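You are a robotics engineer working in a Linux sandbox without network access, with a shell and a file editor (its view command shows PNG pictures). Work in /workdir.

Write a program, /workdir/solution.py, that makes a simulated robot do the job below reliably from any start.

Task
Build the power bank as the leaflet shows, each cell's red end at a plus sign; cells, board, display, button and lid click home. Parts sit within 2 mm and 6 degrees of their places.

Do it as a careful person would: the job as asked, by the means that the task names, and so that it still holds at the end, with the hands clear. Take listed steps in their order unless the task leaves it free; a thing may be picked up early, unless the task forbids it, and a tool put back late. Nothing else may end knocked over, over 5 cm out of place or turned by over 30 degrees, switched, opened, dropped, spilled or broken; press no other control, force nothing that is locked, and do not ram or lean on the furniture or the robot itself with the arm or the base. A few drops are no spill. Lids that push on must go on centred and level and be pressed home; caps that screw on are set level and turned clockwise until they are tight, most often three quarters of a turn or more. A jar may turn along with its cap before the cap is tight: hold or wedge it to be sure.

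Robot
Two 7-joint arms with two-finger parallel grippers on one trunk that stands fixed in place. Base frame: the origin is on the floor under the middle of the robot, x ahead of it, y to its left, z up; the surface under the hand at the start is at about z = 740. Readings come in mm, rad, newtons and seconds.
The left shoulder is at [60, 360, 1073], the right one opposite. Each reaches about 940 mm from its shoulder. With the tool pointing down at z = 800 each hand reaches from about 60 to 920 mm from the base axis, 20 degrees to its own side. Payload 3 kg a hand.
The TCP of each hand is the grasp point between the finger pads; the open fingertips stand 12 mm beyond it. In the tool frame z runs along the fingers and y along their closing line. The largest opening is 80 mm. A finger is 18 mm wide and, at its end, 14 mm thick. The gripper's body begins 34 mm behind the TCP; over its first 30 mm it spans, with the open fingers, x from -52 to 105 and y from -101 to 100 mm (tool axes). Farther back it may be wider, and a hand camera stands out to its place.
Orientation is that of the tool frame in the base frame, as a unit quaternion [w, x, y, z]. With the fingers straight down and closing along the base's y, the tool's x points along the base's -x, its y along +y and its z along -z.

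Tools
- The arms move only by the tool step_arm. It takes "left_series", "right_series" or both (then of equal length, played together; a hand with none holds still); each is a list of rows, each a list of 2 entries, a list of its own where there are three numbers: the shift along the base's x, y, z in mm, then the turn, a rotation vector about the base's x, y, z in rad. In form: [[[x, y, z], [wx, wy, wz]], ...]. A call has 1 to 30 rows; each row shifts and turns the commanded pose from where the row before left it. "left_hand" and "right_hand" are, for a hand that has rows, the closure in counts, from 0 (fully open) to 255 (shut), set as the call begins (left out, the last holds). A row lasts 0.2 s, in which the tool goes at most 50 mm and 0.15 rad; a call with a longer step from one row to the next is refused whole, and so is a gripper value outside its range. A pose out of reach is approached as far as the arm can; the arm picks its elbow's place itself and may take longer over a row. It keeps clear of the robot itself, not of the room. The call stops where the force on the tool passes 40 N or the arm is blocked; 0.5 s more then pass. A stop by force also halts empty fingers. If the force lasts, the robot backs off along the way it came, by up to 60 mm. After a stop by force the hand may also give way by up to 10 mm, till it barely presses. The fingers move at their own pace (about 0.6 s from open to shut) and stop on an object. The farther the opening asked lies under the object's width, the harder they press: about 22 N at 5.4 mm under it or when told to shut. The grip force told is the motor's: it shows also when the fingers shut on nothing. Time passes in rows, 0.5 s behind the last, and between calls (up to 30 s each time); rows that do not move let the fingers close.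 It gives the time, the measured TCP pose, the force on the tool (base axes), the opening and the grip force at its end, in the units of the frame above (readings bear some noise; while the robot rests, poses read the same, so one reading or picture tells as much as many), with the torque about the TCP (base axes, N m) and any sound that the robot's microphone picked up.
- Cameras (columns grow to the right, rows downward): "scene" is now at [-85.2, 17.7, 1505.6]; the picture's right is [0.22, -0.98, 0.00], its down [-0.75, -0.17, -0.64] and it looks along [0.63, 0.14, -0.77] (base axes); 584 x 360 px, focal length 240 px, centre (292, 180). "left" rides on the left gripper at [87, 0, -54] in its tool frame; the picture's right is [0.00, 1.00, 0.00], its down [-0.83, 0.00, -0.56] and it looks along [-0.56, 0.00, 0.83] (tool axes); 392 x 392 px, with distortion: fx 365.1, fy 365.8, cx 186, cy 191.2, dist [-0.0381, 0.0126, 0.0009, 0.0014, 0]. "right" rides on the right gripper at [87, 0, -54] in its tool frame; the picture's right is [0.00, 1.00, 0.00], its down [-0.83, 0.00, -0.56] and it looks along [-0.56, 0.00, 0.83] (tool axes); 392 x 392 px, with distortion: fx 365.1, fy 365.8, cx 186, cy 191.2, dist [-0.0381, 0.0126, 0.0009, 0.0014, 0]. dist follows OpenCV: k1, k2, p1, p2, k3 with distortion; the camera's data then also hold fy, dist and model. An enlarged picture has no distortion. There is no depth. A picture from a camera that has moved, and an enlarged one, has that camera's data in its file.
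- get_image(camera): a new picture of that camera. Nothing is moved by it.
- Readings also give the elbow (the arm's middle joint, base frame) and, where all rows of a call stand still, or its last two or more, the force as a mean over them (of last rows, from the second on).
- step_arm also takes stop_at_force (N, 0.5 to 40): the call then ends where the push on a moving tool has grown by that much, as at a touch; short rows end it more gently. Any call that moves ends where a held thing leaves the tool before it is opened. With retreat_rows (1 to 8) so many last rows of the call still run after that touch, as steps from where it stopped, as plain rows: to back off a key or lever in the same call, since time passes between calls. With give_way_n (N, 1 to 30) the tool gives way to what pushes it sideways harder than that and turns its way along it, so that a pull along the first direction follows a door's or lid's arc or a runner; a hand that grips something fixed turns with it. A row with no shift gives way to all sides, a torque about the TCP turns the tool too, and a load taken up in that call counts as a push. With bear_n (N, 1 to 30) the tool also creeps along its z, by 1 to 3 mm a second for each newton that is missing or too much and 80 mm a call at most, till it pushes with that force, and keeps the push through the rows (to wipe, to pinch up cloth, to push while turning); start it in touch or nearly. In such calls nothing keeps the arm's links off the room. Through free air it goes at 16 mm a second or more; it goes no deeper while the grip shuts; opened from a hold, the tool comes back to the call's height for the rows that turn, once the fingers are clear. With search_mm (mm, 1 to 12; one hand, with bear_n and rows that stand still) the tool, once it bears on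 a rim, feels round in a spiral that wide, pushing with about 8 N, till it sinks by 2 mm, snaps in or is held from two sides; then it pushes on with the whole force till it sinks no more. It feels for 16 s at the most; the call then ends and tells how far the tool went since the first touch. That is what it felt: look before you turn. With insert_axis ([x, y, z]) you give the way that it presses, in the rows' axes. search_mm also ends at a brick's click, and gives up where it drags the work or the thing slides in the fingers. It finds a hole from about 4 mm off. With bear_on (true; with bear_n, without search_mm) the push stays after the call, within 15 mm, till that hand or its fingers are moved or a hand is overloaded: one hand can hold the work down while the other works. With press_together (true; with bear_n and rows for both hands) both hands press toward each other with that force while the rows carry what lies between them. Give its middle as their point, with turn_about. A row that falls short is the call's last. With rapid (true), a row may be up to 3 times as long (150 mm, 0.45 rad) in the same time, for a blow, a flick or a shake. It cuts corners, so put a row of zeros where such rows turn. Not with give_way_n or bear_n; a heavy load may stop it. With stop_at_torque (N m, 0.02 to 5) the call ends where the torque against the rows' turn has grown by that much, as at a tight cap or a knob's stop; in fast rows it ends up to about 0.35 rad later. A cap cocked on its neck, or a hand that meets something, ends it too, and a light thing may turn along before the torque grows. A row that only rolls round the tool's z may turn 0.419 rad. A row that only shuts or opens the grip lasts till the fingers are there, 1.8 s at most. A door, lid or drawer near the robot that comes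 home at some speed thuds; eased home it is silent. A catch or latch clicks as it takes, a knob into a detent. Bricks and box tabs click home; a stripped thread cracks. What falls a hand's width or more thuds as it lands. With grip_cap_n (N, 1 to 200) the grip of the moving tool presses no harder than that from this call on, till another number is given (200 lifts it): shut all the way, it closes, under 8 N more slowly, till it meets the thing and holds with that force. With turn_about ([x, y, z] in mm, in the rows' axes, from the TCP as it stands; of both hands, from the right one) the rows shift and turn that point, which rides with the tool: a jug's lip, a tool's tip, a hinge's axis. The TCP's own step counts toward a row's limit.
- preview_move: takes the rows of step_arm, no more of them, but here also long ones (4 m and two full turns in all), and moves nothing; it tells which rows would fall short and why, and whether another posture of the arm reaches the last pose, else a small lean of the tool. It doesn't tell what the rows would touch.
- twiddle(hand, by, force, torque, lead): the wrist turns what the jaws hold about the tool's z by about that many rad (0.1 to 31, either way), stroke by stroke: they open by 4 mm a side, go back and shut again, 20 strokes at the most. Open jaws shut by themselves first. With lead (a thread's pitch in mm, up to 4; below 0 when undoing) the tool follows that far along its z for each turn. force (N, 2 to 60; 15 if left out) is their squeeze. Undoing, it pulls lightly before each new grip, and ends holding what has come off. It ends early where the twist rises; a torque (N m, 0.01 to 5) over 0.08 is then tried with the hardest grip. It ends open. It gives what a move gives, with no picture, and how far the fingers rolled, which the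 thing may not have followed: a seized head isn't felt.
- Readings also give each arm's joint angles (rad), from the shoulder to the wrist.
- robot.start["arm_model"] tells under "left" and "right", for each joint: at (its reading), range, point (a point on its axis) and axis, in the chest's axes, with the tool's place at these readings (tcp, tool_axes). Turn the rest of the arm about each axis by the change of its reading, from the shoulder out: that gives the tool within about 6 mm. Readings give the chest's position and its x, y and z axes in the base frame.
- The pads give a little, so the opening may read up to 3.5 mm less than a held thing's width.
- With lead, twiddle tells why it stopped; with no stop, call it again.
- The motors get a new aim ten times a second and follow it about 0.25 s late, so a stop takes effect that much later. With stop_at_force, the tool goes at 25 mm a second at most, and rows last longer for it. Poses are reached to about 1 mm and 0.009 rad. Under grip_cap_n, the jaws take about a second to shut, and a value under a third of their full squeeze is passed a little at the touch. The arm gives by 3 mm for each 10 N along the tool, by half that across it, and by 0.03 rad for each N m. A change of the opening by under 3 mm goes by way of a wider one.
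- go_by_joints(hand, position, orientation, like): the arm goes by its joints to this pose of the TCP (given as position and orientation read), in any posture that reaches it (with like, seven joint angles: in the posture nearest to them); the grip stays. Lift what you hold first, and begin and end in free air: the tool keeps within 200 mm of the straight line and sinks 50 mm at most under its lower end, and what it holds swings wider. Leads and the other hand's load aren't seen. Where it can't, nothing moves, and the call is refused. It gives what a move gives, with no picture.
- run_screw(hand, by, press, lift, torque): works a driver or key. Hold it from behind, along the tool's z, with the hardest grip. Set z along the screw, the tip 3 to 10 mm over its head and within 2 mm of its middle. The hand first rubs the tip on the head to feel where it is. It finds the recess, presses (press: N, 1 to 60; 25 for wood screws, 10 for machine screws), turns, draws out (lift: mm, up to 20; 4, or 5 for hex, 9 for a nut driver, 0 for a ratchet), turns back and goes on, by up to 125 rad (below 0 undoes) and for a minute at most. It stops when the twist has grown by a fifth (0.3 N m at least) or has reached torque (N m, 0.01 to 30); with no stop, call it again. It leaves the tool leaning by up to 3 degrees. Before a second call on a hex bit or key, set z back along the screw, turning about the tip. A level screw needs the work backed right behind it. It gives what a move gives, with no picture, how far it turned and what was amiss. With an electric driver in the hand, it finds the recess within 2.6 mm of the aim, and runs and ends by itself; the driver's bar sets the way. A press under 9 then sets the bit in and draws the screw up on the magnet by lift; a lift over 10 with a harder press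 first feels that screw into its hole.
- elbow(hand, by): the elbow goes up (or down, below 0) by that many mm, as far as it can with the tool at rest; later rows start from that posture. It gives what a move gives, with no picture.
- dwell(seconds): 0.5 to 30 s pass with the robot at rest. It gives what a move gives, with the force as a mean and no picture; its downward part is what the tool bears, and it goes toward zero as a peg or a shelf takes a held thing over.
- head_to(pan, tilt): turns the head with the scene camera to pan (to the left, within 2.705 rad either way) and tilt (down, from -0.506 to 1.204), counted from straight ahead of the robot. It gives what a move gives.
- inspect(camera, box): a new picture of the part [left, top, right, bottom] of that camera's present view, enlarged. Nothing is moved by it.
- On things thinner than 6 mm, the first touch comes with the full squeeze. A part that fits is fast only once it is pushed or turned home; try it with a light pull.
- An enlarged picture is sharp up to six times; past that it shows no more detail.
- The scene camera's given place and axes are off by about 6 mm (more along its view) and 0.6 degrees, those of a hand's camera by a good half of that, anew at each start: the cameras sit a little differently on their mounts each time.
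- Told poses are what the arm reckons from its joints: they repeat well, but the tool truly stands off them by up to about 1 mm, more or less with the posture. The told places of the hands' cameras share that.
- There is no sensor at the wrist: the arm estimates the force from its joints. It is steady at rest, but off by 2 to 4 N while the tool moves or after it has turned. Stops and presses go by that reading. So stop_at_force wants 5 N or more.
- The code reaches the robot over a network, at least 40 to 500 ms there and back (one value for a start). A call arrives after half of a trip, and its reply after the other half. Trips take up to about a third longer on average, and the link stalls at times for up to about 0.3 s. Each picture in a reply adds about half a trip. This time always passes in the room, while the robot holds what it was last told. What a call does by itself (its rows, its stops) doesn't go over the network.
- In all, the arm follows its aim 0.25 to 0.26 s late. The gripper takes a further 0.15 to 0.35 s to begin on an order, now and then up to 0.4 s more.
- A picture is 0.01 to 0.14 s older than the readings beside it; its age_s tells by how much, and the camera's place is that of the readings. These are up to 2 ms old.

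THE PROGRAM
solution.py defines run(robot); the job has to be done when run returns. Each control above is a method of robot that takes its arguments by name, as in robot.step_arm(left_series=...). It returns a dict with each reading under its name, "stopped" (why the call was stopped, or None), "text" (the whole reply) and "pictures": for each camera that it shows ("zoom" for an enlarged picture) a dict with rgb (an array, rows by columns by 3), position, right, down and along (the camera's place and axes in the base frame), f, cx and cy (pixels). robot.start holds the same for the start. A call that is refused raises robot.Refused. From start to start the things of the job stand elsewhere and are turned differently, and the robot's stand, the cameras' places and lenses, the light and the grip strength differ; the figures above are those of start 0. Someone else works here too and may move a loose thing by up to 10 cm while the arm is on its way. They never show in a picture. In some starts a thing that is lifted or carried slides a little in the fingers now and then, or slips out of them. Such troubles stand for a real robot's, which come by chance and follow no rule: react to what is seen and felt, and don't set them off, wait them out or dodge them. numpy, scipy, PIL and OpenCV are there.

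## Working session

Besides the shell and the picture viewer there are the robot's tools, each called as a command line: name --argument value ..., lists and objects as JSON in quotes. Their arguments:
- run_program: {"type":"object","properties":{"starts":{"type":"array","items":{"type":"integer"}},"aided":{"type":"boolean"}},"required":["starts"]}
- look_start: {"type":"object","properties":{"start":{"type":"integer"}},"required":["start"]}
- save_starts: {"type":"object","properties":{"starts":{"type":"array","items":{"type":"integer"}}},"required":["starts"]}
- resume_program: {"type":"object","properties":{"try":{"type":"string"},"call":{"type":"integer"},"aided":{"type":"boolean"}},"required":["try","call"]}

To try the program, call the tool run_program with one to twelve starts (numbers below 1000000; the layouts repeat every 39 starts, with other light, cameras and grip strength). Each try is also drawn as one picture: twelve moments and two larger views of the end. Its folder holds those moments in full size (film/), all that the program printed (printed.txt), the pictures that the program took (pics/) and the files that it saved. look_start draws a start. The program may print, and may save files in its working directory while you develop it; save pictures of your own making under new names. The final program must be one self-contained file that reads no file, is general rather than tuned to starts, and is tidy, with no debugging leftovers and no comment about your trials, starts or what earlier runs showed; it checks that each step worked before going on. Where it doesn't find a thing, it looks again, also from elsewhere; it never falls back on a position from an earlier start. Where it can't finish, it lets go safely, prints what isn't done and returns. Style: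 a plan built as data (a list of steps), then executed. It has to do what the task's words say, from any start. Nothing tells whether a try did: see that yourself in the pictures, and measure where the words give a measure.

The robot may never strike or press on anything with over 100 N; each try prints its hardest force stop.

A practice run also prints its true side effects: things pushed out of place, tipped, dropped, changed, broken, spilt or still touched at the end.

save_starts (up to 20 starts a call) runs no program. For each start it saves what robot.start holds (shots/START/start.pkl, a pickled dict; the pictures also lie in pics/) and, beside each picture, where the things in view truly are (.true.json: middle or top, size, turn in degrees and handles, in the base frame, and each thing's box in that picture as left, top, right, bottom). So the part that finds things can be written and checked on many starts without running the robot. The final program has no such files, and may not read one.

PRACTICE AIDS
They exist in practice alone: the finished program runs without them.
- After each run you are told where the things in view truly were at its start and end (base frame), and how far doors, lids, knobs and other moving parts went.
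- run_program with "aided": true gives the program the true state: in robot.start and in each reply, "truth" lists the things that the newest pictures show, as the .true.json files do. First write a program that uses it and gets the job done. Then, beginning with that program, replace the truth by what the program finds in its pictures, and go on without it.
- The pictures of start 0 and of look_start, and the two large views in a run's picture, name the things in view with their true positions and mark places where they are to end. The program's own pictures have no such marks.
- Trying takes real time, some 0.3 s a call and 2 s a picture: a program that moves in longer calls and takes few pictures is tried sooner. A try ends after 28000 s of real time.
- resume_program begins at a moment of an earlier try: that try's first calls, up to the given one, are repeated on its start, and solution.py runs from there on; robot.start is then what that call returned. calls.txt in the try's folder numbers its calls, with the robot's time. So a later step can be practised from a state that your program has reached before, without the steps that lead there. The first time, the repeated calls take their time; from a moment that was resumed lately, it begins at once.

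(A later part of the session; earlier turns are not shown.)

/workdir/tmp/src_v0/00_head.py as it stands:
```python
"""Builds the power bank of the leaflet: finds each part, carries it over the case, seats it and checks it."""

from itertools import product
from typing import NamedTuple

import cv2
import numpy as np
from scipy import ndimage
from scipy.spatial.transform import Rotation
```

```bash
cd /workdir && cat src/00_head.py src/10_core.py src/20_shapes.py
```

```text
"""Builds the power bank of the leaflet: finds each part, carries it over the case, seats it and checks it."""

from collections import Counter
from copy import deepcopy
from itertools import product
from typing import NamedTuple

import cv2
import numpy as np
from scipy import ndimage
from scipy.spatial.transform import Rotation
# ---------------------------------------------------------------- poses

UP = np.array([0.0, 0.0, 1.0])


def turn(rotvec):
    return Rotation.from_rotvec(np.asarray(rotvec, float)).as_matrix()


def rotvec(R):
    return Rotation.from_matrix(R[:3, :3]).as_rotvec()


def about_z(degrees):
    return turn([0, 0, np.radians(degrees)])


def pose(R=None, p=(0, 0, 0)):
    T = np.eye(4)
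    if R is not None:
        T[:3, :3] = R
    T[:3, 3] = p
    return T


def flat(x, y, z, yaw=0.0):
    return pose(about_z(yaw), (x, y, z))


def inverse(T):
    return pose(T[:3, :3].T, -T[:3, :3].T @ T[:3, 3])


def apply(T, points):
    return np.asarray(points, float) @ T[:3, :3].T + T[:3, 3]


def shifted(T, by):
    return pose(T[:3, :3], T[:3, 3] + np.asarray(by, float))


def yaw_of(T):
    return np.degrees(np.arctan2(T[1, 0], T[0, 0]))


def wrap(degrees, period=360.0):
    return (degrees + period / 2) % period - period / 2


def unit(v):
    v = np.asarray(v, float)
    return v / np.maximum(np.linalg.norm(v, axis=-1, keepdims=True), 1e-9)


def angle_between(A, B):
    return np.degrees(np.linalg.norm(rotvec(A[:3, :3] @ B[:3, :3].T)))


def distance(A, B):
    return np.linalg.norm(A[:3, 3] - B[:3, 3])


def nudged(T, step, pivot):
    """T after a turn step[3:] about the pivot and a shift step[:3]."""
    R = turn(step[3:])
    return pose(R @ T[:3, :3], R @ (T[:3, 3] - pivot) + pivot + step[:3])


def doubt(shift, tilt, axes=np.eye(3)):
    """Six columns that tell how far a pose may be off: shift mm along, tilt degrees about these axes."""
    columns = np.zeros((6, 6))
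    columns[:3, :3], columns[3:, 3:] = axes[:3, :3] * shift, axes[:3, :3] * np.radians(tilt)
    return columns


def spread_out(points, places):
    """These points as they lie at each of many places, given as x, y, z, yaw."""
    turns = Rotation.from_euler("z", places[:, 3:], degrees=True).as_matrix()
    return points @ turns.transpose(0, 2, 1) + places[:, None, :3]


def lattice(spans, pitch):
    """Points that fill a box, its faces included, at most a pitch apart."""
    return np.array(list(product(*[np.linspace(a, b, int(np.ceil(abs(b - a) / pitch)) + 1) for a, b in spans])))


# ---------------------------------------------------------------- shapes

class Shape:
    """A part as a camera meets it: short pieces of edge, spots of colour, and the solids that hide them."""

    def __init__(self, piece=4.0):
        self.piece = piece
        self.ends = np.zeros((0, 2, 3))
        self.blocks = []
        self.rods = []
        self.outlines = []
        self.spots = {}

    def line(self, a, b):
        a, b = np.array(a, float), np.array(b, float)
        count = int(np.linalg.norm(b - a) / self.piece + 0.87) or 1
        stops = a + np.linspace(0, 1, count + 1)[:, None] * (b - a)
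        self.ends = np.concatenate([self.ends, np.stack([stops[:-1], stops[1:]], 1)])

    def loop(self, points):
        for a, b in zip(points, np.roll(points, -1, axis=0)):
            self.line(a, b)

    def patch(self, axis, at, span_a, span_b):
        """The rim of a rectangle that lies square to this axis."""
        (a0, a1), (b0, b1) = span_a, span_b
        self.loop([np.insert([float(a), b], axis, at) for a, b in ((a0, b0), (a1, b0), (a1, b1), (a0, b1))])

    def ring(self, axis, at, centre, radius, count=20):
        angles = np.arange(count) * 2 * np.pi / count
        rim = np.c_[np.cos(angles), np.sin(angles)] * radius / np.cos(np.pi / count) ** 0.67 + centre
        points = np.insert(rim, axis, at, axis=1)
        self.ends = np.concatenate([self.ends, np.stack([points, np.roll(points, -1, axis=0)], 1)])

    def block(self, xs, ys, zs, edges=""):
        """A solid box; edges names those to be fitted: t(op), b(ottom), u(pright)."""
        self.blocks.append(np.sort([xs, ys, zs], axis=1).T)
        if "t" in edges:
            self.patch(2, zs[1], xs, ys)
        if "b" in edges:
            self.patch(2, zs[0], xs, ys)
        if "u" in edges:
            for x, y in product(xs, ys):
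                self.line((x, y, zs[0]), (x, y, zs[1]))

    def rod(self, axis, span, centre, radius, outline=None):
        """A solid cylinder; outline is the stretch of it whose two contour lines are fitted."""
        self.rods.append((axis, span, np.array(centre, float), radius))
        if outline:
            self.outlines.append((axis, outline, np.array(centre, float), radius))

    def dab(self, colour, points, normals):
        """Spots of a colour; the length of a normal is the area that its spot stands for."""
        self.spots[colour] = np.r_[self.spots.get(colour, np.zeros((0, 6))), np.c_[points, normals]]

    def paint(self, colour, xs, ys, zs, pitch, faces="xyz"):
        """Colours those faces of a box that lie square to the named axes."""
        spans = np.sort([xs, ys, zs], axis=1)
        counts = np.maximum(np.rint(np.ptp(spans, axis=1) / pitch), 1).astype(int)
        cell = np.ptp(spans, axis=1) / counts
        for axis, end in product(("xyz".index(face) for face in faces), (0, 1)):
            stops = [[span[end]] if k == axis else span[0] + (np.arange(counts[k]) + 0.5) * cell[k] for k, span in enumerate(spans)]
            points = np.array(list(product(*stops)))
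            self.dab(colour, points, np.tile(np.eye(3)[axis] * (2 * end - 1) * np.delete(cell, axis).prod(), (len(points), 1)))

    def paint_round(self, colour, axis, span, radius, rings):
        """Colours the side of a cylinder that lies round this axis."""
        step = (span[1] - span[0]) / rings
        for k in range(rings):
            angles = (np.arange(9) + k / 2) * 2 * np.pi / 9
            outward = np.insert(np.c_[np.cos(angles), np.sin(angles)], axis, 0, axis=1)
            self.dab(colour, outward * radius + np.eye(3)[axis] * (span[0] + (k + 0.5) * step), outward * step * radius * 0.7)

    def with_part(self, part, T):
        """This shape with another's solids and colours set into it at T, square to its axes."""
        whole = deepcopy(self)
        for colour, spots in whole.spots.items():
            whole.spots[colour] = spots[~part.hides(apply(inverse(T), spots[:, :3]), 1e4 * UP, 1.0)]
        whole.blocks += [block + T[:3, 3] for block in part.blocks]
        whole.rods += [(axis, np.add(span, T[axis, 3]), centre + np.delete(T[:3, 3], axis), radius)
                       for axis, span, centre, radius in part.rods]
        for colour, spots in part.spots.items():
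            upward = spots[unit(spots[:, 3:])[:, 2] > 0.5]
            whole.dab(colour, apply(T, upward[:, :3]), upward[:, 3:])
        return whole

    def edges(self, eye):
        """All pieces of edge for an eye at this point of the part's frame."""
        contours = Shape(self.piece)
        for axis, (start, end), centre, radius in self.outlines:
            to_eye = np.delete(eye, axis) - centre
            half = np.arccos(min(1.0, radius / max(np.linalg.norm(to_eye), 1e-6)))
            for angle in np.arctan2(to_eye[1], to_eye[0]) + np.array([half, -half]):
                rim = centre + radius * np.array([np.cos(angle), np.sin(angle)])
                contours.line(np.insert(rim, axis, start), np.insert(rim, axis, end))
        return np.concatenate([self.ends, contours.ends])

    def hides(self, points, eye, margin):
        """Which points lie behind the solids (grown by margin) as seen from the eye."""
        way = eye - points
        way[np.abs(way) < 1e-9] = 1e-9
        hidden = np.zeros(len(points), bool)
        for low, high in self.blocks:
            grown = np.maximum(margin, (low - high) / 2 + 0.02)
            a, b = (low - grown - points) / way, (high + grown - points) / way
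            enter, leave = np.minimum(a, b).max(1), np.maximum(a, b).min(1)
            hidden |= (enter < leave) & (leave > 0) & (enter < 1)
        for axis, (start, end), centre, radius in self.rods:
            p, d = np.delete(points, axis, 1) - centre, np.delete(way, axis, 1)
            dd, pd = (d * d).sum(1), (p * d).sum(1)
            gap = pd ** 2 - dd * ((p * p).sum(1) - (radius + margin) ** 2)
            root = np.sqrt(np.maximum(gap, 0))
            a, b = (start - margin - points[:, axis]) / way[:, axis], (end + margin - points[:, axis]) / way[:, axis]
            enter = np.maximum((-pd - root) / dd, np.minimum(a, b))
            leave = np.minimum((-pd + root) / dd, np.maximum(a, b))
            hidden |= (gap > 0) & (enter < leave) & (leave > 0) & (enter < 1)
        return hidden

    def corners(self):
        """The corners of the box round all solids."""
        rods = [np.insert(np.add.outer([-radius, radius], centre), axis, span, axis=1) for axis, span, centre, radius in self.rods]
        points = np.concatenate(self.blocks + rods)
        return np.array(list(product(*zip(points.min(0), points.max(0)))))

    def middle(self):
        return self.corners().mean(0)


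# ---------------------------------------------------------------- pictures

class View:
    """A picture without distortion, its camera's pose, and what is known to stand in front."""

    def __init__(self, picture, correction=np.eye(4)):
        self.f, self.centre = float(picture["f"]), np.array([picture["cx"], picture["cy"]], float)
        self.rgb = np.asarray(picture["rgb"])
        if picture.get("dist") is not None:
            lens = np.array([[self.f, 0, self.centre[0]], [0, picture["fy"], self.centre[1]], [0, 0, 1]])
            ideal = np.array([[self.f, 0, self.centre[0]], [0, self.f, self.centre[1]], [0, 0, 1]])
            self.rgb = cv2.undistort(self.rgb, lens, np.asarray(picture["dist"], float), None, ideal)
        self.size = np.array(self.rgb.shape[1::-1])
        u, _, v = np.linalg.svd(np.array([picture["right"], picture["down"], picture["along"]], float).T)
        self.told = pose(u @ v, picture["position"])
        self.T = self.told @ correction
        self.hiders = []
        self.smooth = cv2.GaussianBlur(self.rgb.astype(np.float32), (0, 0), 0.8)

    @property
    def eye(self):
        return self.T[:3, 3]

    def depth(self, points):
        return (np.asarray(points, float) - self.eye) @ self.T[:3, 2]

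    def project(self, points):
        q = (np.asarray(points, float) - self.eye) @ self.T[:3, :3]
        return self.centre + self.f * q[..., :2] / np.maximum(q[..., 2:], 1e-3)

    def rays(self, pixels):
        xy = (np.asarray(pixels, float) - self.centre) / self.f
        return np.concatenate([xy, np.ones_like(xy[..., :1])], -1) @ self.T[:3, :3].T

    def on_level(self, pixels, z):
        rays = self.rays(pixels)
        return self.eye + rays * (z - self.eye[2]) / np.minimum(rays[..., 2:], -1e-3)

    def within(self, pixels, border=2):
        return ((pixels >= border) & (pixels <= self.size - 1 - border)).all(-1)

    def sample(self, pixels):
        grid = np.asarray(pixels, np.float32).reshape(len(pixels), -1, 2)
        values = cv2.remap(self.smooth, grid, None, cv2.INTER_LINEAR, borderMode=cv2.BORDER_REPLICATE)
        return values.reshape(pixels.shape[:-1] + (3,))

    def shows(self, points):
        """Whether all these points lie in the picture, with nothing known in front of them."""
        return self.sees(points, Shape(), np.eye(4)).all()

    def doubt(self, T, across, deep, tilt):
        """The doubt of a pose that this view gave: it is least sure along the line of sight."""
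        columns, ray = doubt((across, across, 0), tilt), self.eye - T[:3, 3]
        columns[:3, 2] = ray / ray[2] * deep
        return columns

    def sees(self, points, shape, T, others=()):
        """Which points on a part (its shape at pose T) show in the picture."""
        seen = self.within(self.project(points)) & (self.depth(points) > 20)
        for solid, place, margin in [(shape, T, -0.12)] + [(s, P, 0.3) for s, P in [*self.hiders, *others]]:
            back = inverse(place)
            seen[seen] = ~solid.hides(apply(back, points[seen]), apply(back, self.eye), margin)
        return seen


# ---------------------------------------------------------------- fitting shapes to pictures

class Probes:
    """The visible pieces of a shape in one view, with the steps in colour found across each."""

    def __init__(self, view, shape, T, others=()):
        self.view = view
        ends = shape.edges(apply(inverse(T), view.eye))
        inner = ends.mean(1, keepdims=True) + 0.8 * (ends - ends.mean(1, keepdims=True))
        world = apply(T, inner)
        pixels = view.project(world)
        keep = view.sees(world.reshape(-1, 3), shape, T, others).reshape(-1, 2).all(1)
        keep &= np.linalg.norm(pixels[:, 1] - pixels[:, 0], axis=1) > 1.5
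        self.points, self.pixels = world[keep].mean(1), pixels[keep]
        along = unit(self.pixels[:, 1] - self.pixels[:, 0])
        self.normal = np.c_[-along[:, 1], along[:, 0]]
        self.scale = view.f / view.depth(self.points)

    def slopes(self, pivot):
        """Pixels that each piece moves across itself for each of the six steps of nudged."""
        view = self.view
        q = (self.points - view.eye) @ view.T[:3, :3]
        across = np.c_[self.normal, -(self.normal * q[:, :2]).sum(1) / q[:, 2]] * self.scale[:, None]
        across = across @ view.T[:3, :3].T
        return np.c_[across, np.cross(self.points - pivot, across)]

    def scan(self, reach):
        """Strength (0 to 1) and exact offset of the colour steps within reach pixels of each piece."""
        offsets = np.arange(-reach - 2, reach + 3)
        share = np.linspace(0, 1, 7)[None, :, None]
        spine = self.pixels[:, :1] + share * (self.pixels[:, 1:] - self.pixels[:, :1])
        grid = spine[:, :, None] + offsets[:, None] * self.normal[:, None, None]
        profile = self.view.sample(grid).mean(1)
        step = np.linalg.norm(profile[:, 2:] - profile[:, :-2], axis=2)
        step *= self.view.within(grid[:, 3, 1:-1], 1)
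        left, mid, right = step[:, :-2], step[:, 1:-1], step[:, 2:]
        contrast = mid / (profile[:, 2:-2].mean(2) + 25)
        strength = np.where((mid > left) & (mid >= right), contrast ** 2 / (contrast ** 2 + 0.09 ** 2), 0)
        exact = offsets[2:-2] + np.clip(0.5 * (right - left) / np.maximum(2 * mid - left - right, 1e-6), -0.5, 0.5)
        return strength, exact

    def nearest(self, tolerance):
        """Offset in mm and weight of the step that best continues each piece."""
        width = np.maximum(tolerance * self.scale, 1.0)[:, None]
        strength, exact = self.scan(int(2.5 * width.max()) + 1)
        merit = strength * np.exp(-0.5 * (exact / width) ** 2)
        best = np.arange(len(merit)), merit.argmax(1)
        return exact[best] / self.scale, merit[best]


def search(probes, slopes, rng):
    """The step, in units of the doubt, that lays most pieces onto colour steps; by annealed sampling."""
    reach = int(np.clip(2.5 * np.percentile(np.linalg.norm(slopes, axis=1), 90), 6, 110))
    slopes = slopes.astype(np.float32)
    peaks = probes.scan(reach)[0].astype(np.float32)
    if len(peaks) > 320:
        some = rng.choice(len(peaks), 320, replace=False)
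        slopes, peaks = slopes[some], peaks[some]
    starts = np.arange(len(peaks)) * peaks.shape[1]
    pool, width, size = np.zeros((1, 6)), max(1.5, reach / 14), 1.0
    for level in range(6):
        field = peaks.copy()
        for k in range(1, int(2.5 * width) + 1):
            faded = peaks * np.exp(-0.5 * (k / width) ** 2)
            field[:, k:] = np.maximum(field[:, k:], faded[:, :-k])
            field[:, :-k] = np.maximum(field[:, :-k], faded[:, k:])
        field -= 0.5 * field.mean(1, keepdims=True)
        field[:, [0, -1]] = 0
        count = 4000 if level == 0 else 1500
        trials = np.r_[pool, pool[rng.integers(len(pool), size=count)] + rng.normal(size=(count, 6)) * size]
        cells = np.clip(np.rint(trials.astype(np.float32) @ slopes.T) + reach, 0, 2 * reach).astype(np.int32)
        merit = field.ravel()[cells + starts].mean(1) - 0.002 * (trials ** 2).sum(1)
        pool = trials[np.argsort(-merit)[:(40, 24, 12, 6, 3, 1)[level]]]
        width, size = max(1.2, width * 0.7), size * (0.3 if level == 0 else 0.55)
    return pool[0]


class Fit(NamedTuple):
    T: np.ndarray
    support: float


def fit(shape, guess, view, columns, others=()):
    """Fits a shape's edges to a view. The support (0 to 1) is that of the worse of its x and y."""
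    pivot, rng = apply(guess, shape.middle()), np.random.default_rng(0)
    T, total = guess, np.zeros(6)
    for share, tolerance in ((1.0, 0), (0.25, 0), (0, 0.3), (0, 0.25), (0, 0.2), (0, 0.2)):
        probes = Probes(view, shape, T, others)
        if len(probes.points) < 6:
            return Fit(guess, 0.0)
        slopes = probes.slopes(pivot + (columns @ total)[:3])
        if share:
            total = total + share * search(probes, slopes @ columns * share, rng)
        else:
            offset, weight = probes.nearest(tolerance)
            moves = slopes @ columns / probes.scale[:, None]
            weighted = moves.T * weight / 0.25 ** 2
            total = total + np.linalg.solve(weighted @ moves + np.eye(6), weighted @ offset - total)
        T = nudged(guess, columns @ total, pivot)
    telling = (slopes[:, :3] @ T[:3, :2] / probes.scale[:, None]) ** 2
    return Fit(T, float((weight @ telling / (telling.sum(0) + 0.3)).min()))
# ---------------------------------------------------------------- the kit (mm, z = 0 at a part's underside)

FLOOR = 1.57
CHANNEL = 11.11
PLUS_MARKS = (-25.87, 44.74)
MINUS_MARKS = (-74.02, -3.36)
CELL_RADIUS = 9.19
SOCKET = (-3.6, 6.1)
SWITCH = (-3.6, -13.05)
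SIDES = (-1, 1)


def case_shape():
    s = Shape(6.0)
    s.block((-92, 92), (-24.3, 24.3), (0, FLOOR))
    long, wide = 4.03, 0.93
    arm = np.array([(long, -wide), (long, wide), (wide, wide)])
    cross = np.concatenate([arm @ about_z(a)[:2, :2].T for a in (0, 90, 180, 270)])
    for k in SIDES:
        s.block((-92, 92), (k * 20.67, k * 24.37), (0, 9))
        s.block((-92, 92), (k * 20.67, k * 21.98), (9, 10.9), "t")
        s.line((-92, k * 24.37, 9), (92, k * 24.37, 9))
        s.line((-92, k * 21.98, 9), (92, k * 21.98, 9))
        for x in (-92, 92):
            s.line((x, k * 24.37, FLOOR), (x, k * 24.37, 9))
            s.line((x, k * 21.98, 9), (x, k * 24.37, 9))
        s.block((k * 91.2, k * 92.0), (-18.3, 18.3), (FLOOR, 5.73))
        s.line((k * 92.0, -18.3, 5.73), (k * 92.0, 18.3, 5.73))
        for x in MINUS_MARKS:
            s.patch(2, FLOOR, (x - wide, x + wide), (k * CHANNEL - long, k * CHANNEL + long))
        for x in PLUS_MARKS:
            s.loop([(x + a, k * CHANNEL + b, FLOOR) for a, b in cross])
        for x in (61, 79):
            s.ring(2, 5.58, (x, k * 15), 2.56, 10)
            s.rod(2, (FLOOR, 5.58), (x, k * 15), 2.56)
        s.block((55.7, 84.4), (k * 19.3, k * 20.67), (FLOOR, 7.5))
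    for xs in ((-84.97, -83.02), (53.81, 55.77)):
        s.block(xs, (-20.57, 20.57), (FLOOR, 14.38), "t")
    for xs in ((-83.02, -16.81), (-12.36, 53.81)):
        s.block(xs, (-1.51, 1.51), (FLOOR, 10.9), "t")
    s.block((83.4, 84.51), (-19.3, 19.3), (FLOOR, 8.16))
    s.line((84.51, -19.3, 8.16), (84.51, 19.3, 8.16))
    s.paint("cream", (-92, 92), (-24.3, 24.3), (0, 8), 12)
    return s


def paint_plate(s, colour, half, height, above, beside):
    """Colours a plate's rim, and its faces above and beside what is set into them."""
    s.paint(colour, (-half, half), (-20.3, 20.3), (0, height), 3.5, "yz")
    s.paint(colour, (-half, half), (-20.3, 20.3), (above, height), 3.5, "x")
    for k in SIDES:
        s.paint(colour, (-half, half), (k * beside, k * 20.3), (3, above), 3.5, "x")


def bridge_shape():
    s = Shape(3.5)
    s.block((-1.81, 1.81), (-20.26, 20.26), (0, 16.15), "tbu")
    for x, y in product((-1.86, 1.86), (-CHANNEL, CHANNEL)):
        s.ring(0, x, (y, 8.27), 4.6, 14)
    paint_plate(s, "yellow", 1.81, 16.15, 13.2, 16.2)
    return s


def torch_shape():
    s = Shape(3.5)
    s.block((-2.3, 2.3), (-20.26, 20.26), (0, 18.05), "tbu")
    for k in SIDES:
        s.ring(0, k * 2.4, (0, 8.85), 6.6, 16)
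        s.ring(0, k * 2.45, (0, 8.85), 3.6, 12)
    paint_plate(s, "orange", 2.3, 18.05, 15.6, 7.5)
    return s


def port_shape():
    s = Shape(3.5)
    s.block((-2.3, 2.3), (-20.26, 20.26), (0, 18.05), "tbu")
    for j, k in product(SIDES, SIDES):
        s.patch(0, j * 2.37, (k * 2.64, k * 16.45), (4.82, 10.41))
        s.patch(0, j * 2.38, (k * 3.45, k * 15.65), (5.69, 9.85))
    paint_plate(s, "black", 2.3, 18.05, 11.0, 17.0)
    for k in SIDES:
        s.paint("blue", (-2.3, 2.3), (k * 4, k * 15), (6.5, 9.0), 3, "x")
    return s


def cell_shape():
    """The cell lies along x about its middle, the red end toward +x."""
    s = Shape(5.0)
    s.rod(0, (-31.97, 31.97), (0, 0), 8.73)
    s.rod(0, (-31.5, 31.5), (0, 0), CELL_RADIUS, (-31, 31))
    s.ring(0, 24.12, (0, 0), CELL_RADIUS, 24)
    for x in (-31.97, 31.97):
        s.ring(0, x, (0, 0), 8.73, 24)
    s.paint_round("red", 0, (24.12, 31.97), CELL_RADIUS, 3)
    s.paint_round("green", 0, (-31.97, 24.12), CELL_RADIUS, 8)
    return s


def board_shape():
    s = Shape(3.5)
    s.block((-12.97, 12.97), (-19.03, 19.03), (0.1, 1.0), "tb")
    xs, ys = (-11.99, 4.78), (-5.57, 17.89)
    s.block(xs, ys, (1.0, 9.3), "bu")
    s.patch(2, 11.1, xs, ys)
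    for x in (xs[0], xs[1] - 0.8):
        s.block((x, x + 0.8), ys, (9.3, 11.1))
    for y in (ys[0], ys[1] - 0.8):
        s.block(xs, (y, y + 0.8), (9.3, 11.1))
    for k in range(-4, 5):
        s.ring(2, 9.3, (SOCKET[0], SOCKET[1] + 2 * k), 0.69, 4)
    s.block((SWITCH[0] - 3.89, SWITCH[0] + 3.89), (SWITCH[1] - 3.89, SWITCH[1] + 3.89), (1.0, 8.85), "tu")
    s.rod(2, (8.85, 13), SWITCH, 1.81, (8.85, 10.8))
    for k in SIDES:
        s.block((5.93, 12.97), (k * 3.12, k * 15.88), (1.0, 6.68), "tu")
    s.paint("blue", (-12.97, 12.97), (-19.03, 19.03), (0.1, 1.0), 2.6, "z")
    s.paint("black", xs, ys, (1.0, 11.1), 4.2)
    for k in SIDES:
        s.paint("light", (5.93, 12.97), (k * 3.12, k * 15.88), (1.0, 6.68), 4, "z")
    return s


def display_shape():
    s = Shape(3.0)
    s.block((-6.9, 6.9), (-10.45, 10.45), (0, 5.0), "tbu")
    s.patch(2, 5.0, (-6.03, 6.03), (-9.55, 9.55))
    for k in (-1.5, -0.5, 0.5, 1.5):
        s.patch(2, 5.0, (-3.6, 3.6), (k * 4.05 - 1.41, k * 4.05 + 1.41))
    s.paint("lime", (-3.6, 3.6), (-7.5, 7.5), (4.0, 5.0), 2, "z")
    s.paint("light", (-6.9, 6.9), (-10.45, 10.45), (1.5, 5.0), 2, "xy")
    return s


def button_shape():
    s = Shape(2.5)
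    s.rod(2, (0, 8.9), (0, 0), 5.18, (0.7, 8.5))
    s.rod(2, (0, 9.7), (0, 0), 4.42)
    s.ring(2, 9.7, (0, 0), 4.42, 16)
    s.ring(2, 0, (0, 0), 5.18, 16)
    s.paint_round("red", 2, (0, 9.7), 5.18, 3)
    s.paint("red", (-4.2, 4.2), (-4.2, 4.2), (0, 9.7), 2.8, "z")
    return s


def lid_shape():
    s = Shape(6.0)
    s.block((-91.95, 91.95), (-24.12, 24.12), (11.5, 13.5), "t")
    for k in SIDES:
        s.block((-91.95, 91.95), (k * 22.2, k * 24.12), (0, 13.5))
        s.line((-91.95, k * 24.12, 0), (91.95, k * 24.12, 0))
        for x in (-91.95, 91.95):
            s.line((x, k * 24.12, 0), (x, k * 24.12, 13.5))
    s.ring(2, 13.5, (66.37, SWITCH[1]), 5.71, 16)
    s.patch(2, 13.5, (59.93, 72.81), (-3.96, 15.94))
    s.paint("dark", (-91.95, 91.95), (-24.12, 24.12), (0, 13.5), 12)
    return s


def finger_shape(opening):
    """Both fingers in the tool frame, with the edges that the hand's own camera sees on them."""
    s = Shape(3.0)
    for k in SIDES:
        def y(outward):
            return k * (opening / 2 + outward)
        s.block((-9, 8.8), (y(-0.6), y(14.3)), (-5.5, 9.8))
        s.block((-6, 6), (y(-0.6), y(14.3)), (9.8, 12))
        s.block((-11, 11), (y(7), y(22)), (-34, -5.5))
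        s.line((8.8, y(9.45), -5), (8.8, y(9.45), 8))
        s.line((8.8, y(14.3), -5), (8.8, y(14.3), 8))
        s.line((8.8, y(1), 9.75), (8.8, y(13), 9.75))
        s.line((8.8, y(1), -5.35), (8.8, y(7.5), -5.35))
    return s
```

```bash
cd /workdir && cat src/25_finding.py src/30_hand.py src/40_plan.py
```

```text
# ---------------------------------------------------------------- finding things by their colours

TABLE = 740.0

# Against the mat: log red/green, log blue/green, how far both may be off, least and most log brightness.
COLOURS = {
    "mat": (0.0, 0.0, 0.15, -1.3, 0.8),
    "green": (-0.42, -0.28, 0.28, -1.0, 0.8),
    "red": (1.35, 0.0, 0.48, -1.2, 0.7),
    "yellow": (0.57, -0.7, 0.33, -0.8, 0.9),
    "orange": (0.95, -0.45, 0.24, -0.8, 0.9),
    "blue": (0.05, 0.45, 0.27, -1.2, 0.4),
    "cream": (0.42, 0.03, 0.07, -0.3, 1.2),
    "light": (0.36, 0.06, 0.14, -0.1, 1.2),
    "dark": (0.33, 0.16, 0.15, -2.5, 0.28),
    "black": (0.34, 0.12, 0.22, -2.5, -0.35),
    "lime": (0.1, -0.12, 0.085, -0.35, 0.9),
}


def read_colours(view):
    """Gives the view a map (0 to 1) for each colour, and one of where nothing known stands in front."""
    height, width = view.rgb.shape[:2]
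    pixels = np.dstack(np.meshgrid(np.arange(0, width, 4), np.arange(0, height, 4))).astype(float)
    points = view.on_level(pixels.reshape(-1, 2), TABLE)
    hidden = np.zeros(len(points), bool)
    for solid, place in view.hiders:
        hidden |= solid.hides(apply(inverse(place), points), apply(inverse(place), view.eye), 1.5)
    view.open = cv2.resize(np.float32(~hidden).reshape(pixels.shape[:2]), (width, height), interpolation=cv2.INTER_NEAREST)
    logs = np.log(view.smooth + 4)
    tone = np.dstack([logs[..., 0] - logs[..., 1], logs[..., 2] - logs[..., 1], logs.mean(2)])
    mat = np.array([-0.4, -0.1, 4.4], np.float32)
    for radius in (0.25, 0.1, 0.07):
        near = (np.linalg.norm(tone[..., :2] - mat[:2], axis=2) < radius) & (tone[..., 2] > 3.4)
        mat = np.median(tone[near], 0) if near.sum() > 200 else mat
    red, blue, bright = np.moveaxis(tone - mat, 2, 0)
    view.colours = {
        name: np.exp(-0.7 * (np.hypot(red - r, blue - b) / off) ** 4) * view.open
        * np.clip(np.minimum(bright - least, most - bright) / 0.15 + 0.5, 0, 1)
        for name, (r, b, off, least, most) in COLOURS.items()}
    return view


def strike_out(view, shape, T, colours=("red", "green", "blue")):
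    """Takes a known part's telling colours off the view's maps, so that no other part is seen in them."""
    for colour in set(colours) & set(shape.spots):
        points, areas = apply(T, shape.spots[colour][:, :3]), np.linalg.norm(shape.spots[colour][:, 3:], axis=1)
        radii = (0.7 * np.sqrt(areas) + 1) * view.f / np.maximum(view.depth(points), 50)
        for (u, v), radius in zip(np.clip(view.project(points), -1e3, 1e4), radii):
            cv2.circle(view.colours[colour], (round(u), round(v)), round(radius), 0, -1)


def pick_values(image, pixels):
    """An image's values at these pixels, 0 outside of it."""
    grid = np.asarray(pixels, np.float32).reshape(len(pixels), -1, 2)
    return cv2.remap(image, grid, None, cv2.INTER_LINEAR).reshape(pixels.shape[:-1])


class Bench:
    """The table from above: where its mat lies bare, and where the leaflets rise from it."""

    PITCH = 4.0
    XS, YS = np.arange(280, 1004, PITCH), np.arange(-620, 704, PITCH)
    POINTS = np.dstack([*np.meshgrid(XS, YS, indexing="ij"), np.full((len(XS), len(YS)), TABLE)])
    LEAFLET_SLOPE, LEAFLET_HEIGHT = 0.36, 280.0
    SIDE_ROOM = 120.0

    def __init__(self, views):
        mat, cream = (np.any([self.map_of(view, colour) for view in views], 0) for colour in ("mat", "cream"))
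        mat = ndimage.binary_opening(mat)
        paper = cream & ~ndimage.maximum_filter1d(mat, 20, axis=0, mode="constant", origin=-10)
        paper[-1] = True
        self.foot = ndimage.grey_closing(self.XS[paper.argmax(0)] - self.PITCH, 52, mode="nearest")
        self.foot = ndimage.minimum_filter1d(self.foot, 7)
        patches = ndimage.label(mat & (self.XS[:, None] < self.foot))[0]
        self.bare = patches == np.bincount(patches[patches > 0], minlength=2).argmax()
        self.front, self.left = self.XS[self.bare.any(1).argmax()], self.YS[::-1][self.bare.any(0)[::-1].argmax()]
        self.extent = self.outline(self.POINTS[self.bare], 0)

    def map_of(self, view, colour):
        return pick_values(view.colours[colour], view.project(self.POINTS)) > 0.6

    def note(self, view):
        self.bare |= self.map_of(view, "mat") & self.extent

    def cells(self, points):
        return (points[..., :2] - [self.XS[0], self.YS[0]]) / self.PITCH

    def outline(self, points, grown):
        """The cells within the hull of these points, and so many more round it."""
        hull = cv2.convexHull(np.int32(np.rint(self.cells(points)[:, ::-1])))
        return cv2.dilate(cv2.fillConvexPoly(np.zeros(self.bare.shape, np.uint8), hull, 1), None, iterations=grown) > 0

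    def room_at(self, points, taken, freed):
        """How far these points lie within bare mat, with the hulls of some points taken and of some freed."""
        bare = self.bare.copy()
        for corners in freed:
            bare |= self.outline(corners, 3) & self.extent
        for corners in taken:
            bare &= ~self.outline(corners, 0)
        room = ndimage.distance_transform_edt(bare) * self.PITCH
        return ndimage.map_coordinates(room, np.moveaxis(self.cells(points), -1, 0), order=1)

    def wall_gap(self, points):
        """How far these points stay in front of the leaflets, and clear of the room's side."""
        height = points[..., 2] - TABLE
        face = np.interp(points[..., 1], self.YS, self.foot) + height * self.LEAFLET_SLOPE
        ahead = np.maximum(face - points[..., 0], height - self.LEAFLET_HEIGHT)
        return np.minimum(ahead, self.left + self.SIDE_ROOM - points[..., 1])

    def nearest_foot(self, y0, y1, beside):
        """The least x of the leaflets' foot between these two y and so far beside them."""
        return self.foot[np.abs(self.YS - (y0 + y1) / 2) < abs(y1 - y0) / 2 + beside].min()

    def holds(self, points):
        return (points[..., 0] > self.front - 25) & (self.wall_gap(points) > 0)


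class Pattern:
    """A shape's colours as it rests on the table, and a halo round it that lacks its first colour."""

    def __init__(self, shape, rest):
        corners = apply(rest, shape.corners())
        low, high = corners.min(0), corners.max(0)
        self.rest = shifted(rest, -np.r_[(low + high)[:2] / 2, low[2]])
        self.size = np.linalg.norm((high - low)[:2])
        self.key, self.spots = next(iter(shape.spots)), {}
        for colour, spots in shape.spots.items():
            outward, above = unit(spots[:, 3:]), rest[2, :3]
            covered = shape.hides(spots[:, :3] + 0.5 * outward, 1e4 * above, -0.2) & (outward @ above > 0.5)
            spots = spots[~covered & (outward @ above > -0.5)]
            if len(spots):
                self.spots[colour] = apply(self.rest, spots[:, :3]), spots[:, 3:] @ rest[:3, :3].T
        half = (high - low) / 2 + 2.5 + 0.45 * (high - low)[2]
        halo = Shape(half[:2].sum() / 7)
        halo.patch(2, (high - low)[2] / 2, (-half[0], half[0]), (-half[1], half[1]))
        self.halo = halo.ends.mean(1)

    def merit(self, places, view):
        """How well (1 at most) the view shows this pattern at each of these places."""
        toward = spread_out((view.eye - places[:, :3])[:, None], places * [0, 0, 0, -1])[:, 0]

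        def values(points, colour):
            pixels = view.project(spread_out(points, places))
            return pick_values(view.colours[colour], pixels), pick_values(view.open, pixels)

        shares, weights = [], []
        for colour, (points, normals) in self.spots.items():
            area = np.maximum(unit(toward) @ normals.T, 0) + 1e-9
            found, shown = values(points, colour)
            shares.append(np.average(1.25 * found - 0.25 * shown, axis=1, weights=area))
            weights.append(area.sum(1) ** 0.3)
        found, shown = values(self.halo, self.key)
        return np.average(shares, axis=0, weights=weights) - found.sum(1) / np.maximum(shown.sum(1), 4)

    def seeds(self, view, bench, rng):
        """Places that set a spot of the first colour on a pixel of that colour, lone patches favoured."""
        key = np.float32(view.colours[self.key] > 0.5)
        window = int(1.5 * self.size * view.f / (view.eye[2] - TABLE)) | 1
        rows, columns = np.nonzero(key)
        pixels = np.c_[columns, rows]
        chance = bench.holds(view.on_level(pixels, TABLE + 8)) / (cv2.blur(key, (window, window))[rows, columns] + 0.004)
        count = int(min(600 * chance.sum() / window ** 2, 4000))
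        if count == 0:
            return np.zeros((0, 4))
        pixels = pixels[rng.choice(len(pixels), count, p=chance / chance.sum())]
        spots = rng.choice(self.spots[self.key][0], count)
        yaws, levels = rng.uniform(-180, 180, count), TABLE + np.maximum(rng.uniform(-7, 14, count), 0)
        offsets = Rotation.from_euler("z", yaws[:, None], degrees=True).apply(spots)
        return np.c_[view.on_level(pixels, (levels + spots[:, 2])[:, None]) - offsets, yaws]

    def find(self, view, bench, most):
        """The best places for this pattern that lie apart, as fits with their merit for support."""
        rng = np.random.default_rng(0)
        places = self.seeds(view, bench, rng)
        if not len(places):
            return []
        merit = self.merit(places, view)
        spread = np.array([0.07 * self.size, 0.07 * self.size, 4, 16])
        for count, tries in ((6 * most + 12, 30), (3 * most + 6, 50), (2 * most + 3, 80), (most + 2, 80), (most + 1, 80)):
            places = places[self.apart(places, merit, count, 45)]
            steps = rng.normal(size=(len(places), tries, 4)) * spread
            steps[:, 0] = 0
            steps[..., 2] = np.clip(steps[..., 2], TABLE - places[:, 2:3], TABLE + 24 - places[:, 2:3])
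            rays = view.eye - places[:, None, :3]
            steps[..., :2] += rays[..., :2] / rays[..., 2:] * steps[..., 2:3]
            trials = places[:, None] + steps
            merits = self.merit(trials.reshape(-1, 4), view).reshape(-1, tries) - 0.002 * (trials[..., 2] - TABLE)
            places, merit, spread = trials[np.arange(len(places)), merits.argmax(1)], merits.max(1), spread * 0.6
        merit *= bench.holds(places[:, :3])
        return [Fit(flat(*places[k]) @ self.rest, float(merit[k])) for k in self.apart(places, merit, most, 180)]

    def apart(self, places, merit, count, degrees):
        """The best few places, of which no two are both near and turned alike."""
        chosen, left = [], np.argsort(-merit)
        while len(left) and len(chosen) < count:
            chosen.append(left[0])
            away = places[left] - places[left[0]]
            left = left[(np.linalg.norm(away[:, :2], axis=1) > min(0.25 * self.size, 40)) | (np.abs(wrap(away[:, 3])) > degrees)]
        return chosen
# ---------------------------------------------------------------- the hands

FINGERS_DOWN = np.diag([-1.0, 1.0, -1.0])
CAMERA_MOUNT = pose(np.array([[0, -0.82687, -0.56239], [1, 0, 0], [0, -0.56239, 0.82687]]), (86.5, 0, -53.1))
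FINGERTIP = 12.0
WIDEST = 80.0
STILL = [[0.0, 0.0, 0.0], [0.0, 0.0, 0.0]]

FINGER_POINTS = np.r_[lattice([(-6, 6), (0, 14.3), (12, 12)], 2.5),
                      [(k * x, y, z) for k in SIDES for x, z in ((8, 10.8), (9, 8), (9, 2), (9, -5)) for y in np.linspace(0, 14.3, 7)],
                      lattice([(-11, 11), (22, 22), (-30, -5.5)], 8)]
BODY_POINTS = np.r_[lattice([(-20, 20), (-101, 101), (-34, -34)], 13), lattice([(-20, 20), (-101, 101), (-100, -100)], 50),
                    lattice([(-52, -52), (-17, 17), (-84, -43)], 20), lattice([(-44, 44), (-44, 44), (-200, -105)], 90),
                    [(x, y, z) for x, z in ((94, -48), (111, -72), (92, -85), (75, -61)) for y in (-21, 0, 21)]]


def gripper_points(opening):
    """Points on the outside of the gripper, in the tool frame."""
    finger = FINGER_POINTS + [0, opening / 2, 0]
    return np.r_[finger, finger * [1, -1, 1], BODY_POINTS]


def tool_pose(p, heading, lean=(0, 0, 0)):
    """The tool at p, fingers down; at heading 0 its camera is on the robot's side."""
    return pose(turn(lean) @ about_z(heading) @ FINGERS_DOWN, p)


def heading_and_lean(T):
    axis = np.cross(-UP, T[:3, 2])
    lean = unit(axis) * np.arctan2(np.linalg.norm(axis), -T[2, 2])
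    return yaw_of(turn(-lean) @ T[:3, :3] @ FINGERS_DOWN), lean


class Hand:
    """One arm with its gripper and camera. Poses are in the frame in which its camera is told."""

    REACH, MOST_TWIST = 795.0, 158.0

    def __init__(self, robot, name):
        self.robot, self.name = robot, name
        self.side = 1 if name == "left" else -1
        self.shoulder = np.array([60.0, 360.0 * self.side, 1073.0])
        self.reading = robot.start
        self.lens = robot.start["pictures"][name]
        self.offset = np.zeros(3)
        self.correction = None
        self.aim = self.T
        self.clicks = 0

    def read(self, what):
        return np.array(self.reading[f"{self.name}_{what}"], float)

    @property
    def T(self):
        w, x, y, z = self.read("orientation")
        return pose(Rotation.from_quat([x, y, z, w]).as_matrix(), self.read("position") + self.offset)

    @property
    def opening(self):
        return float(self.read("gripper_width"))

    def bearing(self, p):
        return np.degrees(np.arctan2(p[1] - self.shoulder[1], p[0] - self.shoulder[0]))

    def span(self, p):
        return np.linalg.norm(p[:2] - self.shoulder[:2])

    def twist(self, T):
        """Degrees that the wrist is turned from the middle of its range at this pose."""
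        return wrap(heading_and_lean(T)[0] - self.bearing(T[:3, 3]) + 45 * self.side)

    def strain(self, T):
        """How near this pose comes to the ends of the arm's reach and twist; infinite beyond them."""
        outward = T[:2, 2] @ unit(T[:2, 3] - self.shoulder[:2])
        spare = self.REACH + min(outward * 140, outward * 230) - self.span(T[:3, 3])
        twist = abs(self.twist(T)) / self.MOST_TWIST
        return np.exp(-spare / 15) + twist ** 4 if spare > 0 and twist < 1 else np.inf

    def play(self, rows, opening=None, **options):
        """Plays rows and returns whether they ran to their end."""
        if opening is not None:
            options[f"{self.name}_hand"] = int(np.clip(round(255 * (1 - opening / WIDEST)), 0, 255))
        for start in range(0, len(rows), 30):
            self.reading = self.robot.step_arm(**{f"{self.name}_series": rows[start:start + 30]}, **options)
            self.clicks += any(sound in self.reading["text"] for sound in ("snap", "click"))
            if self.reading["stopped"]:
                self.aim = self.T
                return False
        return True

    def rows_to(self, goal, start, stride, swing=7.0):
        """Rows along a straight line, the wrist turning the way that keeps it within its range."""
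        (heading, lean), (goal_heading, goal_lean) = heading_and_lean(start), heading_and_lean(goal)
        roll = self.twist(goal) - self.twist(start) + self.bearing(goal[:3, 3]) - self.bearing(start[:3, 3])
        way = goal[:3, 3] - start[:3, 3]
        arc = abs(roll) + np.degrees(np.linalg.norm(goal_lean - lean))
        count = int(max(np.linalg.norm(way) / stride, arc / swing)) + 1
        weights = np.r_[0.5, np.ones(count - 1), 0.5] if count > 2 else np.ones(count)
        shares = np.r_[0, np.cumsum(weights)] / weights.sum()
        stops = [tool_pose(start[:3, 3] + s * way, heading + s * roll, lean + s * (goal_lean - lean)) for s in shares]
        return [[(b[:3, 3] - a[:3, 3]).tolist(), rotvec(b[:3, :3] @ a[:3, :3].T).tolist()] for a, b in zip(stops, stops[1:])]

    def move(self, *goals, stride=40.0, rest=4, **options):
        """Goes through these poses and returns whether nothing stopped the arm."""
        rows = []
        for goal in goals:
            rows, self.aim = rows + self.rows_to(goal, self.aim, stride), goal
        if not self.play(rows + [STILL] * rest, **options):
            return False
        if rest >= 4 and "stop_at_force" not in options:
            miss = self.T[:3, 3] - self.aim[:3, 3]
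            far = np.linalg.norm(miss) > 4 or angle_between(self.T, self.aim) > 2
            self.aim = self.T if far else shifted(self.aim, 0.3 * miss)
        return True

    def slide(self, to, **options):
        """Moves the TCP to this point and leaves the tool turned as it is."""
        return self.move(pose(self.aim[:3, :3], to), **options)

    def rise(self, by, **options):
        return self.slide(self.aim[:3, 3] + by * UP, **{"stride": 12.0, **options})

    def set_opening(self, opening):
        self.play([STILL] * 5, opening=opening)

    def look(self, points=None, border=0.0):
        """A picture from the hand's camera, enlarged to these points and a border in mm around them."""
        correction = np.eye(4) if self.correction is None else self.correction
        height, width = self.lens["rgb"].shape[:2]
        box = np.array([0, 0, width, height])
        if points is not None:
            q = apply(inverse(self.T @ CAMERA_MOUNT @ correction), points)
            q[:, 2] = np.maximum(q[:, 2], 30)
            pixels = np.array([self.lens["cx"], self.lens["cy"]]) + self.lens["f"] * q[:, :2] / q[:, 2:]
            pad = border * self.lens["f"] / q[:, 2:]
            low, high = np.maximum((pixels - pad).min(0), 0), np.minimum((pixels + pad).max(0), box[2:])
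            side = np.clip((high - low).max(), width / 6, min(width, height))
            corner = np.clip((low + high - side) / 2, 0, box[2:] - side)
            box = np.r_[corner, corner + side]
        picture = self.robot.inspect(camera=self.name, box=[int(round(v)) for v in box])["pictures"]["zoom"]
        view = View(picture, correction)
        view.tool = view.told @ inverse(CAMERA_MOUNT)
        view.hiders = [(finger_shape(self.opening), view.tool)]
        change = view.tool[:3, 3] - self.T[:3, 3]
        self.offset, self.aim = self.offset + change, shifted(self.aim, change)
        return view

    def calibrate(self):
        """Finds how the camera truly sits on its mount, from where it sees the fingers."""
        self.set_opening(30)
        view = self.look(apply(self.T, [(9, -30, -6), (9, 30, 12)]), 8)
        fingers, view.hiders = finger_shape(self.opening), []
        found = fit(fingers, view.tool, view, doubt(3.5, (0, 0, 0.3), view.tool))
        found = fit(fingers, found.T, view, doubt(0.7, (0, 0, 0.3), view.tool))
        if found.support > 0.5:
            self.correction = inverse(view.told) @ view.tool @ inverse(found.T) @ view.T
        self.set_opening(WIDEST)
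# ---------------------------------------------------------------- the parts, and the plan

class Grip(NamedTuple):
    G: np.ndarray           # the tool's pose in the part's frame
    width: float
    cost: float


def grips(points, headings, width, leans=(0,), cost=0.0):
    """Grips with the fingertips' ends at these points, the tool leaning about its closing line."""
    found = []
    for point, heading, lean in product(points, headings, np.radians(leans)):
        R = about_z(heading) @ FINGERS_DOWN @ turn([0, lean, 0])
        pad = np.add(point, (4 + 5 * abs(np.sin(lean))) * UP)
        found.append(Grip(pose(R, pad - 8 * R[:, 2]), width, cost + 3 * abs(lean)))
    return found


class Kind:
    """A kind of part: its looks, the grips that set it in, and more grips that only move it about."""

    def __init__(self, name, shape, turns, setting, moving=(), rolls=False):
        self.name, self.shape, self.rolls = name, shape, rolls
        self.turns = [flat(0, 0, 0, degrees) for degrees in turns]
        self.setting, self.moving = setting, [*setting, *moving]
        self.pattern = Pattern(shape, np.eye(4))
        self.size = self.pattern.size

    def middle(self, T):
        return apply(T, self.shape.middle())

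    def corners(self, T):
        return apply(T, self.shape.corners())

    def tidy(self, T):
        """The same place, a round cell rolled so that its y is level."""
        if not self.rolls:
            return T
        across = unit(np.cross(UP, T[:3, 0]))
        return pose(np.c_[T[:3, 0], across, np.cross(T[:3, 0], across)], T[:3, 3])


ACROSS, ALONG, ROUND = (0, 180), (90, 270), range(0, 360, 30)
LEANS = (-28, -20, -10, 0, 10, 20, 28)


def plate(name, shape):
    return Kind(name, shape, (0, 180), grips([(0, 0, 10.5)], ACROSS, 40.6),
                grips([(0, 0, 10.5)], ACROSS, 40.6, LEANS) + grips([(0, 0, 10.5)], ALONG, 4.4, LEANS, 1))


CASE = Kind("case", case_shape(), (0,), [], grips([(x, 0, 2.0) for x in (-15, -45, 30)], ACROSS, 48.6, LEANS))
BRIDGE, TORCH, PORT = plate("contact bridge", bridge_shape()), plate("torch plate", torch_shape()), plate("port plate", port_shape())
CELL = Kind("cell", cell_shape(), (0,), grips([(0, 0, 3.5)], ALONG, 65.0),
            grips([(x, 0, -4.5) for x in (-15, 0, 15)], ACROSS, 18.3, LEANS, 0.5), rolls=True)
BOARD = Kind("charging board", board_shape(), (0,), grips([(-3.6, 0.5, 5.8)], ACROSS, 35.0),
             grips([(-3.6, 0.5, 3.0)], ACROSS, 35.0, LEANS) + grips([(0.4, 6, 3.0)], ALONG, 25.0, LEANS, 0.5))
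DISPLAY = Kind("display", display_shape(), (0, 180), grips([(0, 0, 2.0)], ACROSS, 21.0),
               grips([(0, 0, 1.5)], ACROSS, 21.0, LEANS) + grips([(0, 0, 1.5)], ALONG, 13.9, LEANS, 0.5))
BUTTON = Kind("button", button_shape(), range(0, 360, 90), grips([(0, 0, 5.0)], ROUND, 10.4), grips([(0, 0, 3.0)], ROUND, 10.4, LEANS))
LID = Kind("lid", lid_shape(), (0,), grips([(55, 0, 5.0)], (180,), 48.3) + grips([(-55, 0, 5.0)], (0,), 48.3, cost=0.5),
           grips([(x, 0, 3.0) for x in (-55, 0, 55)], ACROSS, 48.3, LEANS, 0.5))
KINDS = (CASE, LID, CELL, PORT, BOARD, BRIDGE, TORCH, DISPLAY, BUTTON)


class Step(NamedTuple):
    title: str
    kind: Kind
    home: tuple             # the part's place in the case's frame
    let_go: tuple           # least and most height over its place at which the fingers may open
    presses: tuple = ()     # where on the part the shut fingers press it home
    peek: float = 0.0       # how far a long part is held aside, for the camera to see the case under it


ON_CELL = ((0, 0, CELL_RADIUS),)
PLAN = [
    Step("contact bridge", BRIDGE, (-14.62, 0, FLOOR), (0.5, 4)),
    Step("first far cell", CELL, (-49.85, CHANNEL, 10.75), (3, 9), ON_CELL),
    Step("second far cell", CELL, (-49.85, -CHANNEL, 10.75), (3, 9), ON_CELL),
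    Step("first near cell", CELL, (20.55, CHANNEL, 10.75), (3, 9), ON_CELL),
    Step("second near cell", CELL, (20.55, -CHANNEL, 10.75), (3, 9), ON_CELL),
    Step("charging board", BOARD, (70, 0, 5.58), (0.5, 3), ((SOCKET[0], 8, 11.04),)),
    Step("display", DISPLAY, (70 + SOCKET[0], SOCKET[1], 14.86), (0.5, 3.5), ((0, 0, 4.92),)),
    Step("button", BUTTON, (70 + SWITCH[0], SWITCH[1], 14.9), (0.5, 3), ((0, 0, 9.7),)),
    Step("torch plate", TORCH, (-88, 0, FLOOR), (0.5, 5)),
    Step("port plate", PORT, (88, 0, FLOOR), (0.5, 5)),
    Step("lid", LID, (0, 0, 9), (0.3, 2), ((0, 0, 13.5), (45, 0, 13.5), (-60, 0, 13.5)), 30.0),
]
```

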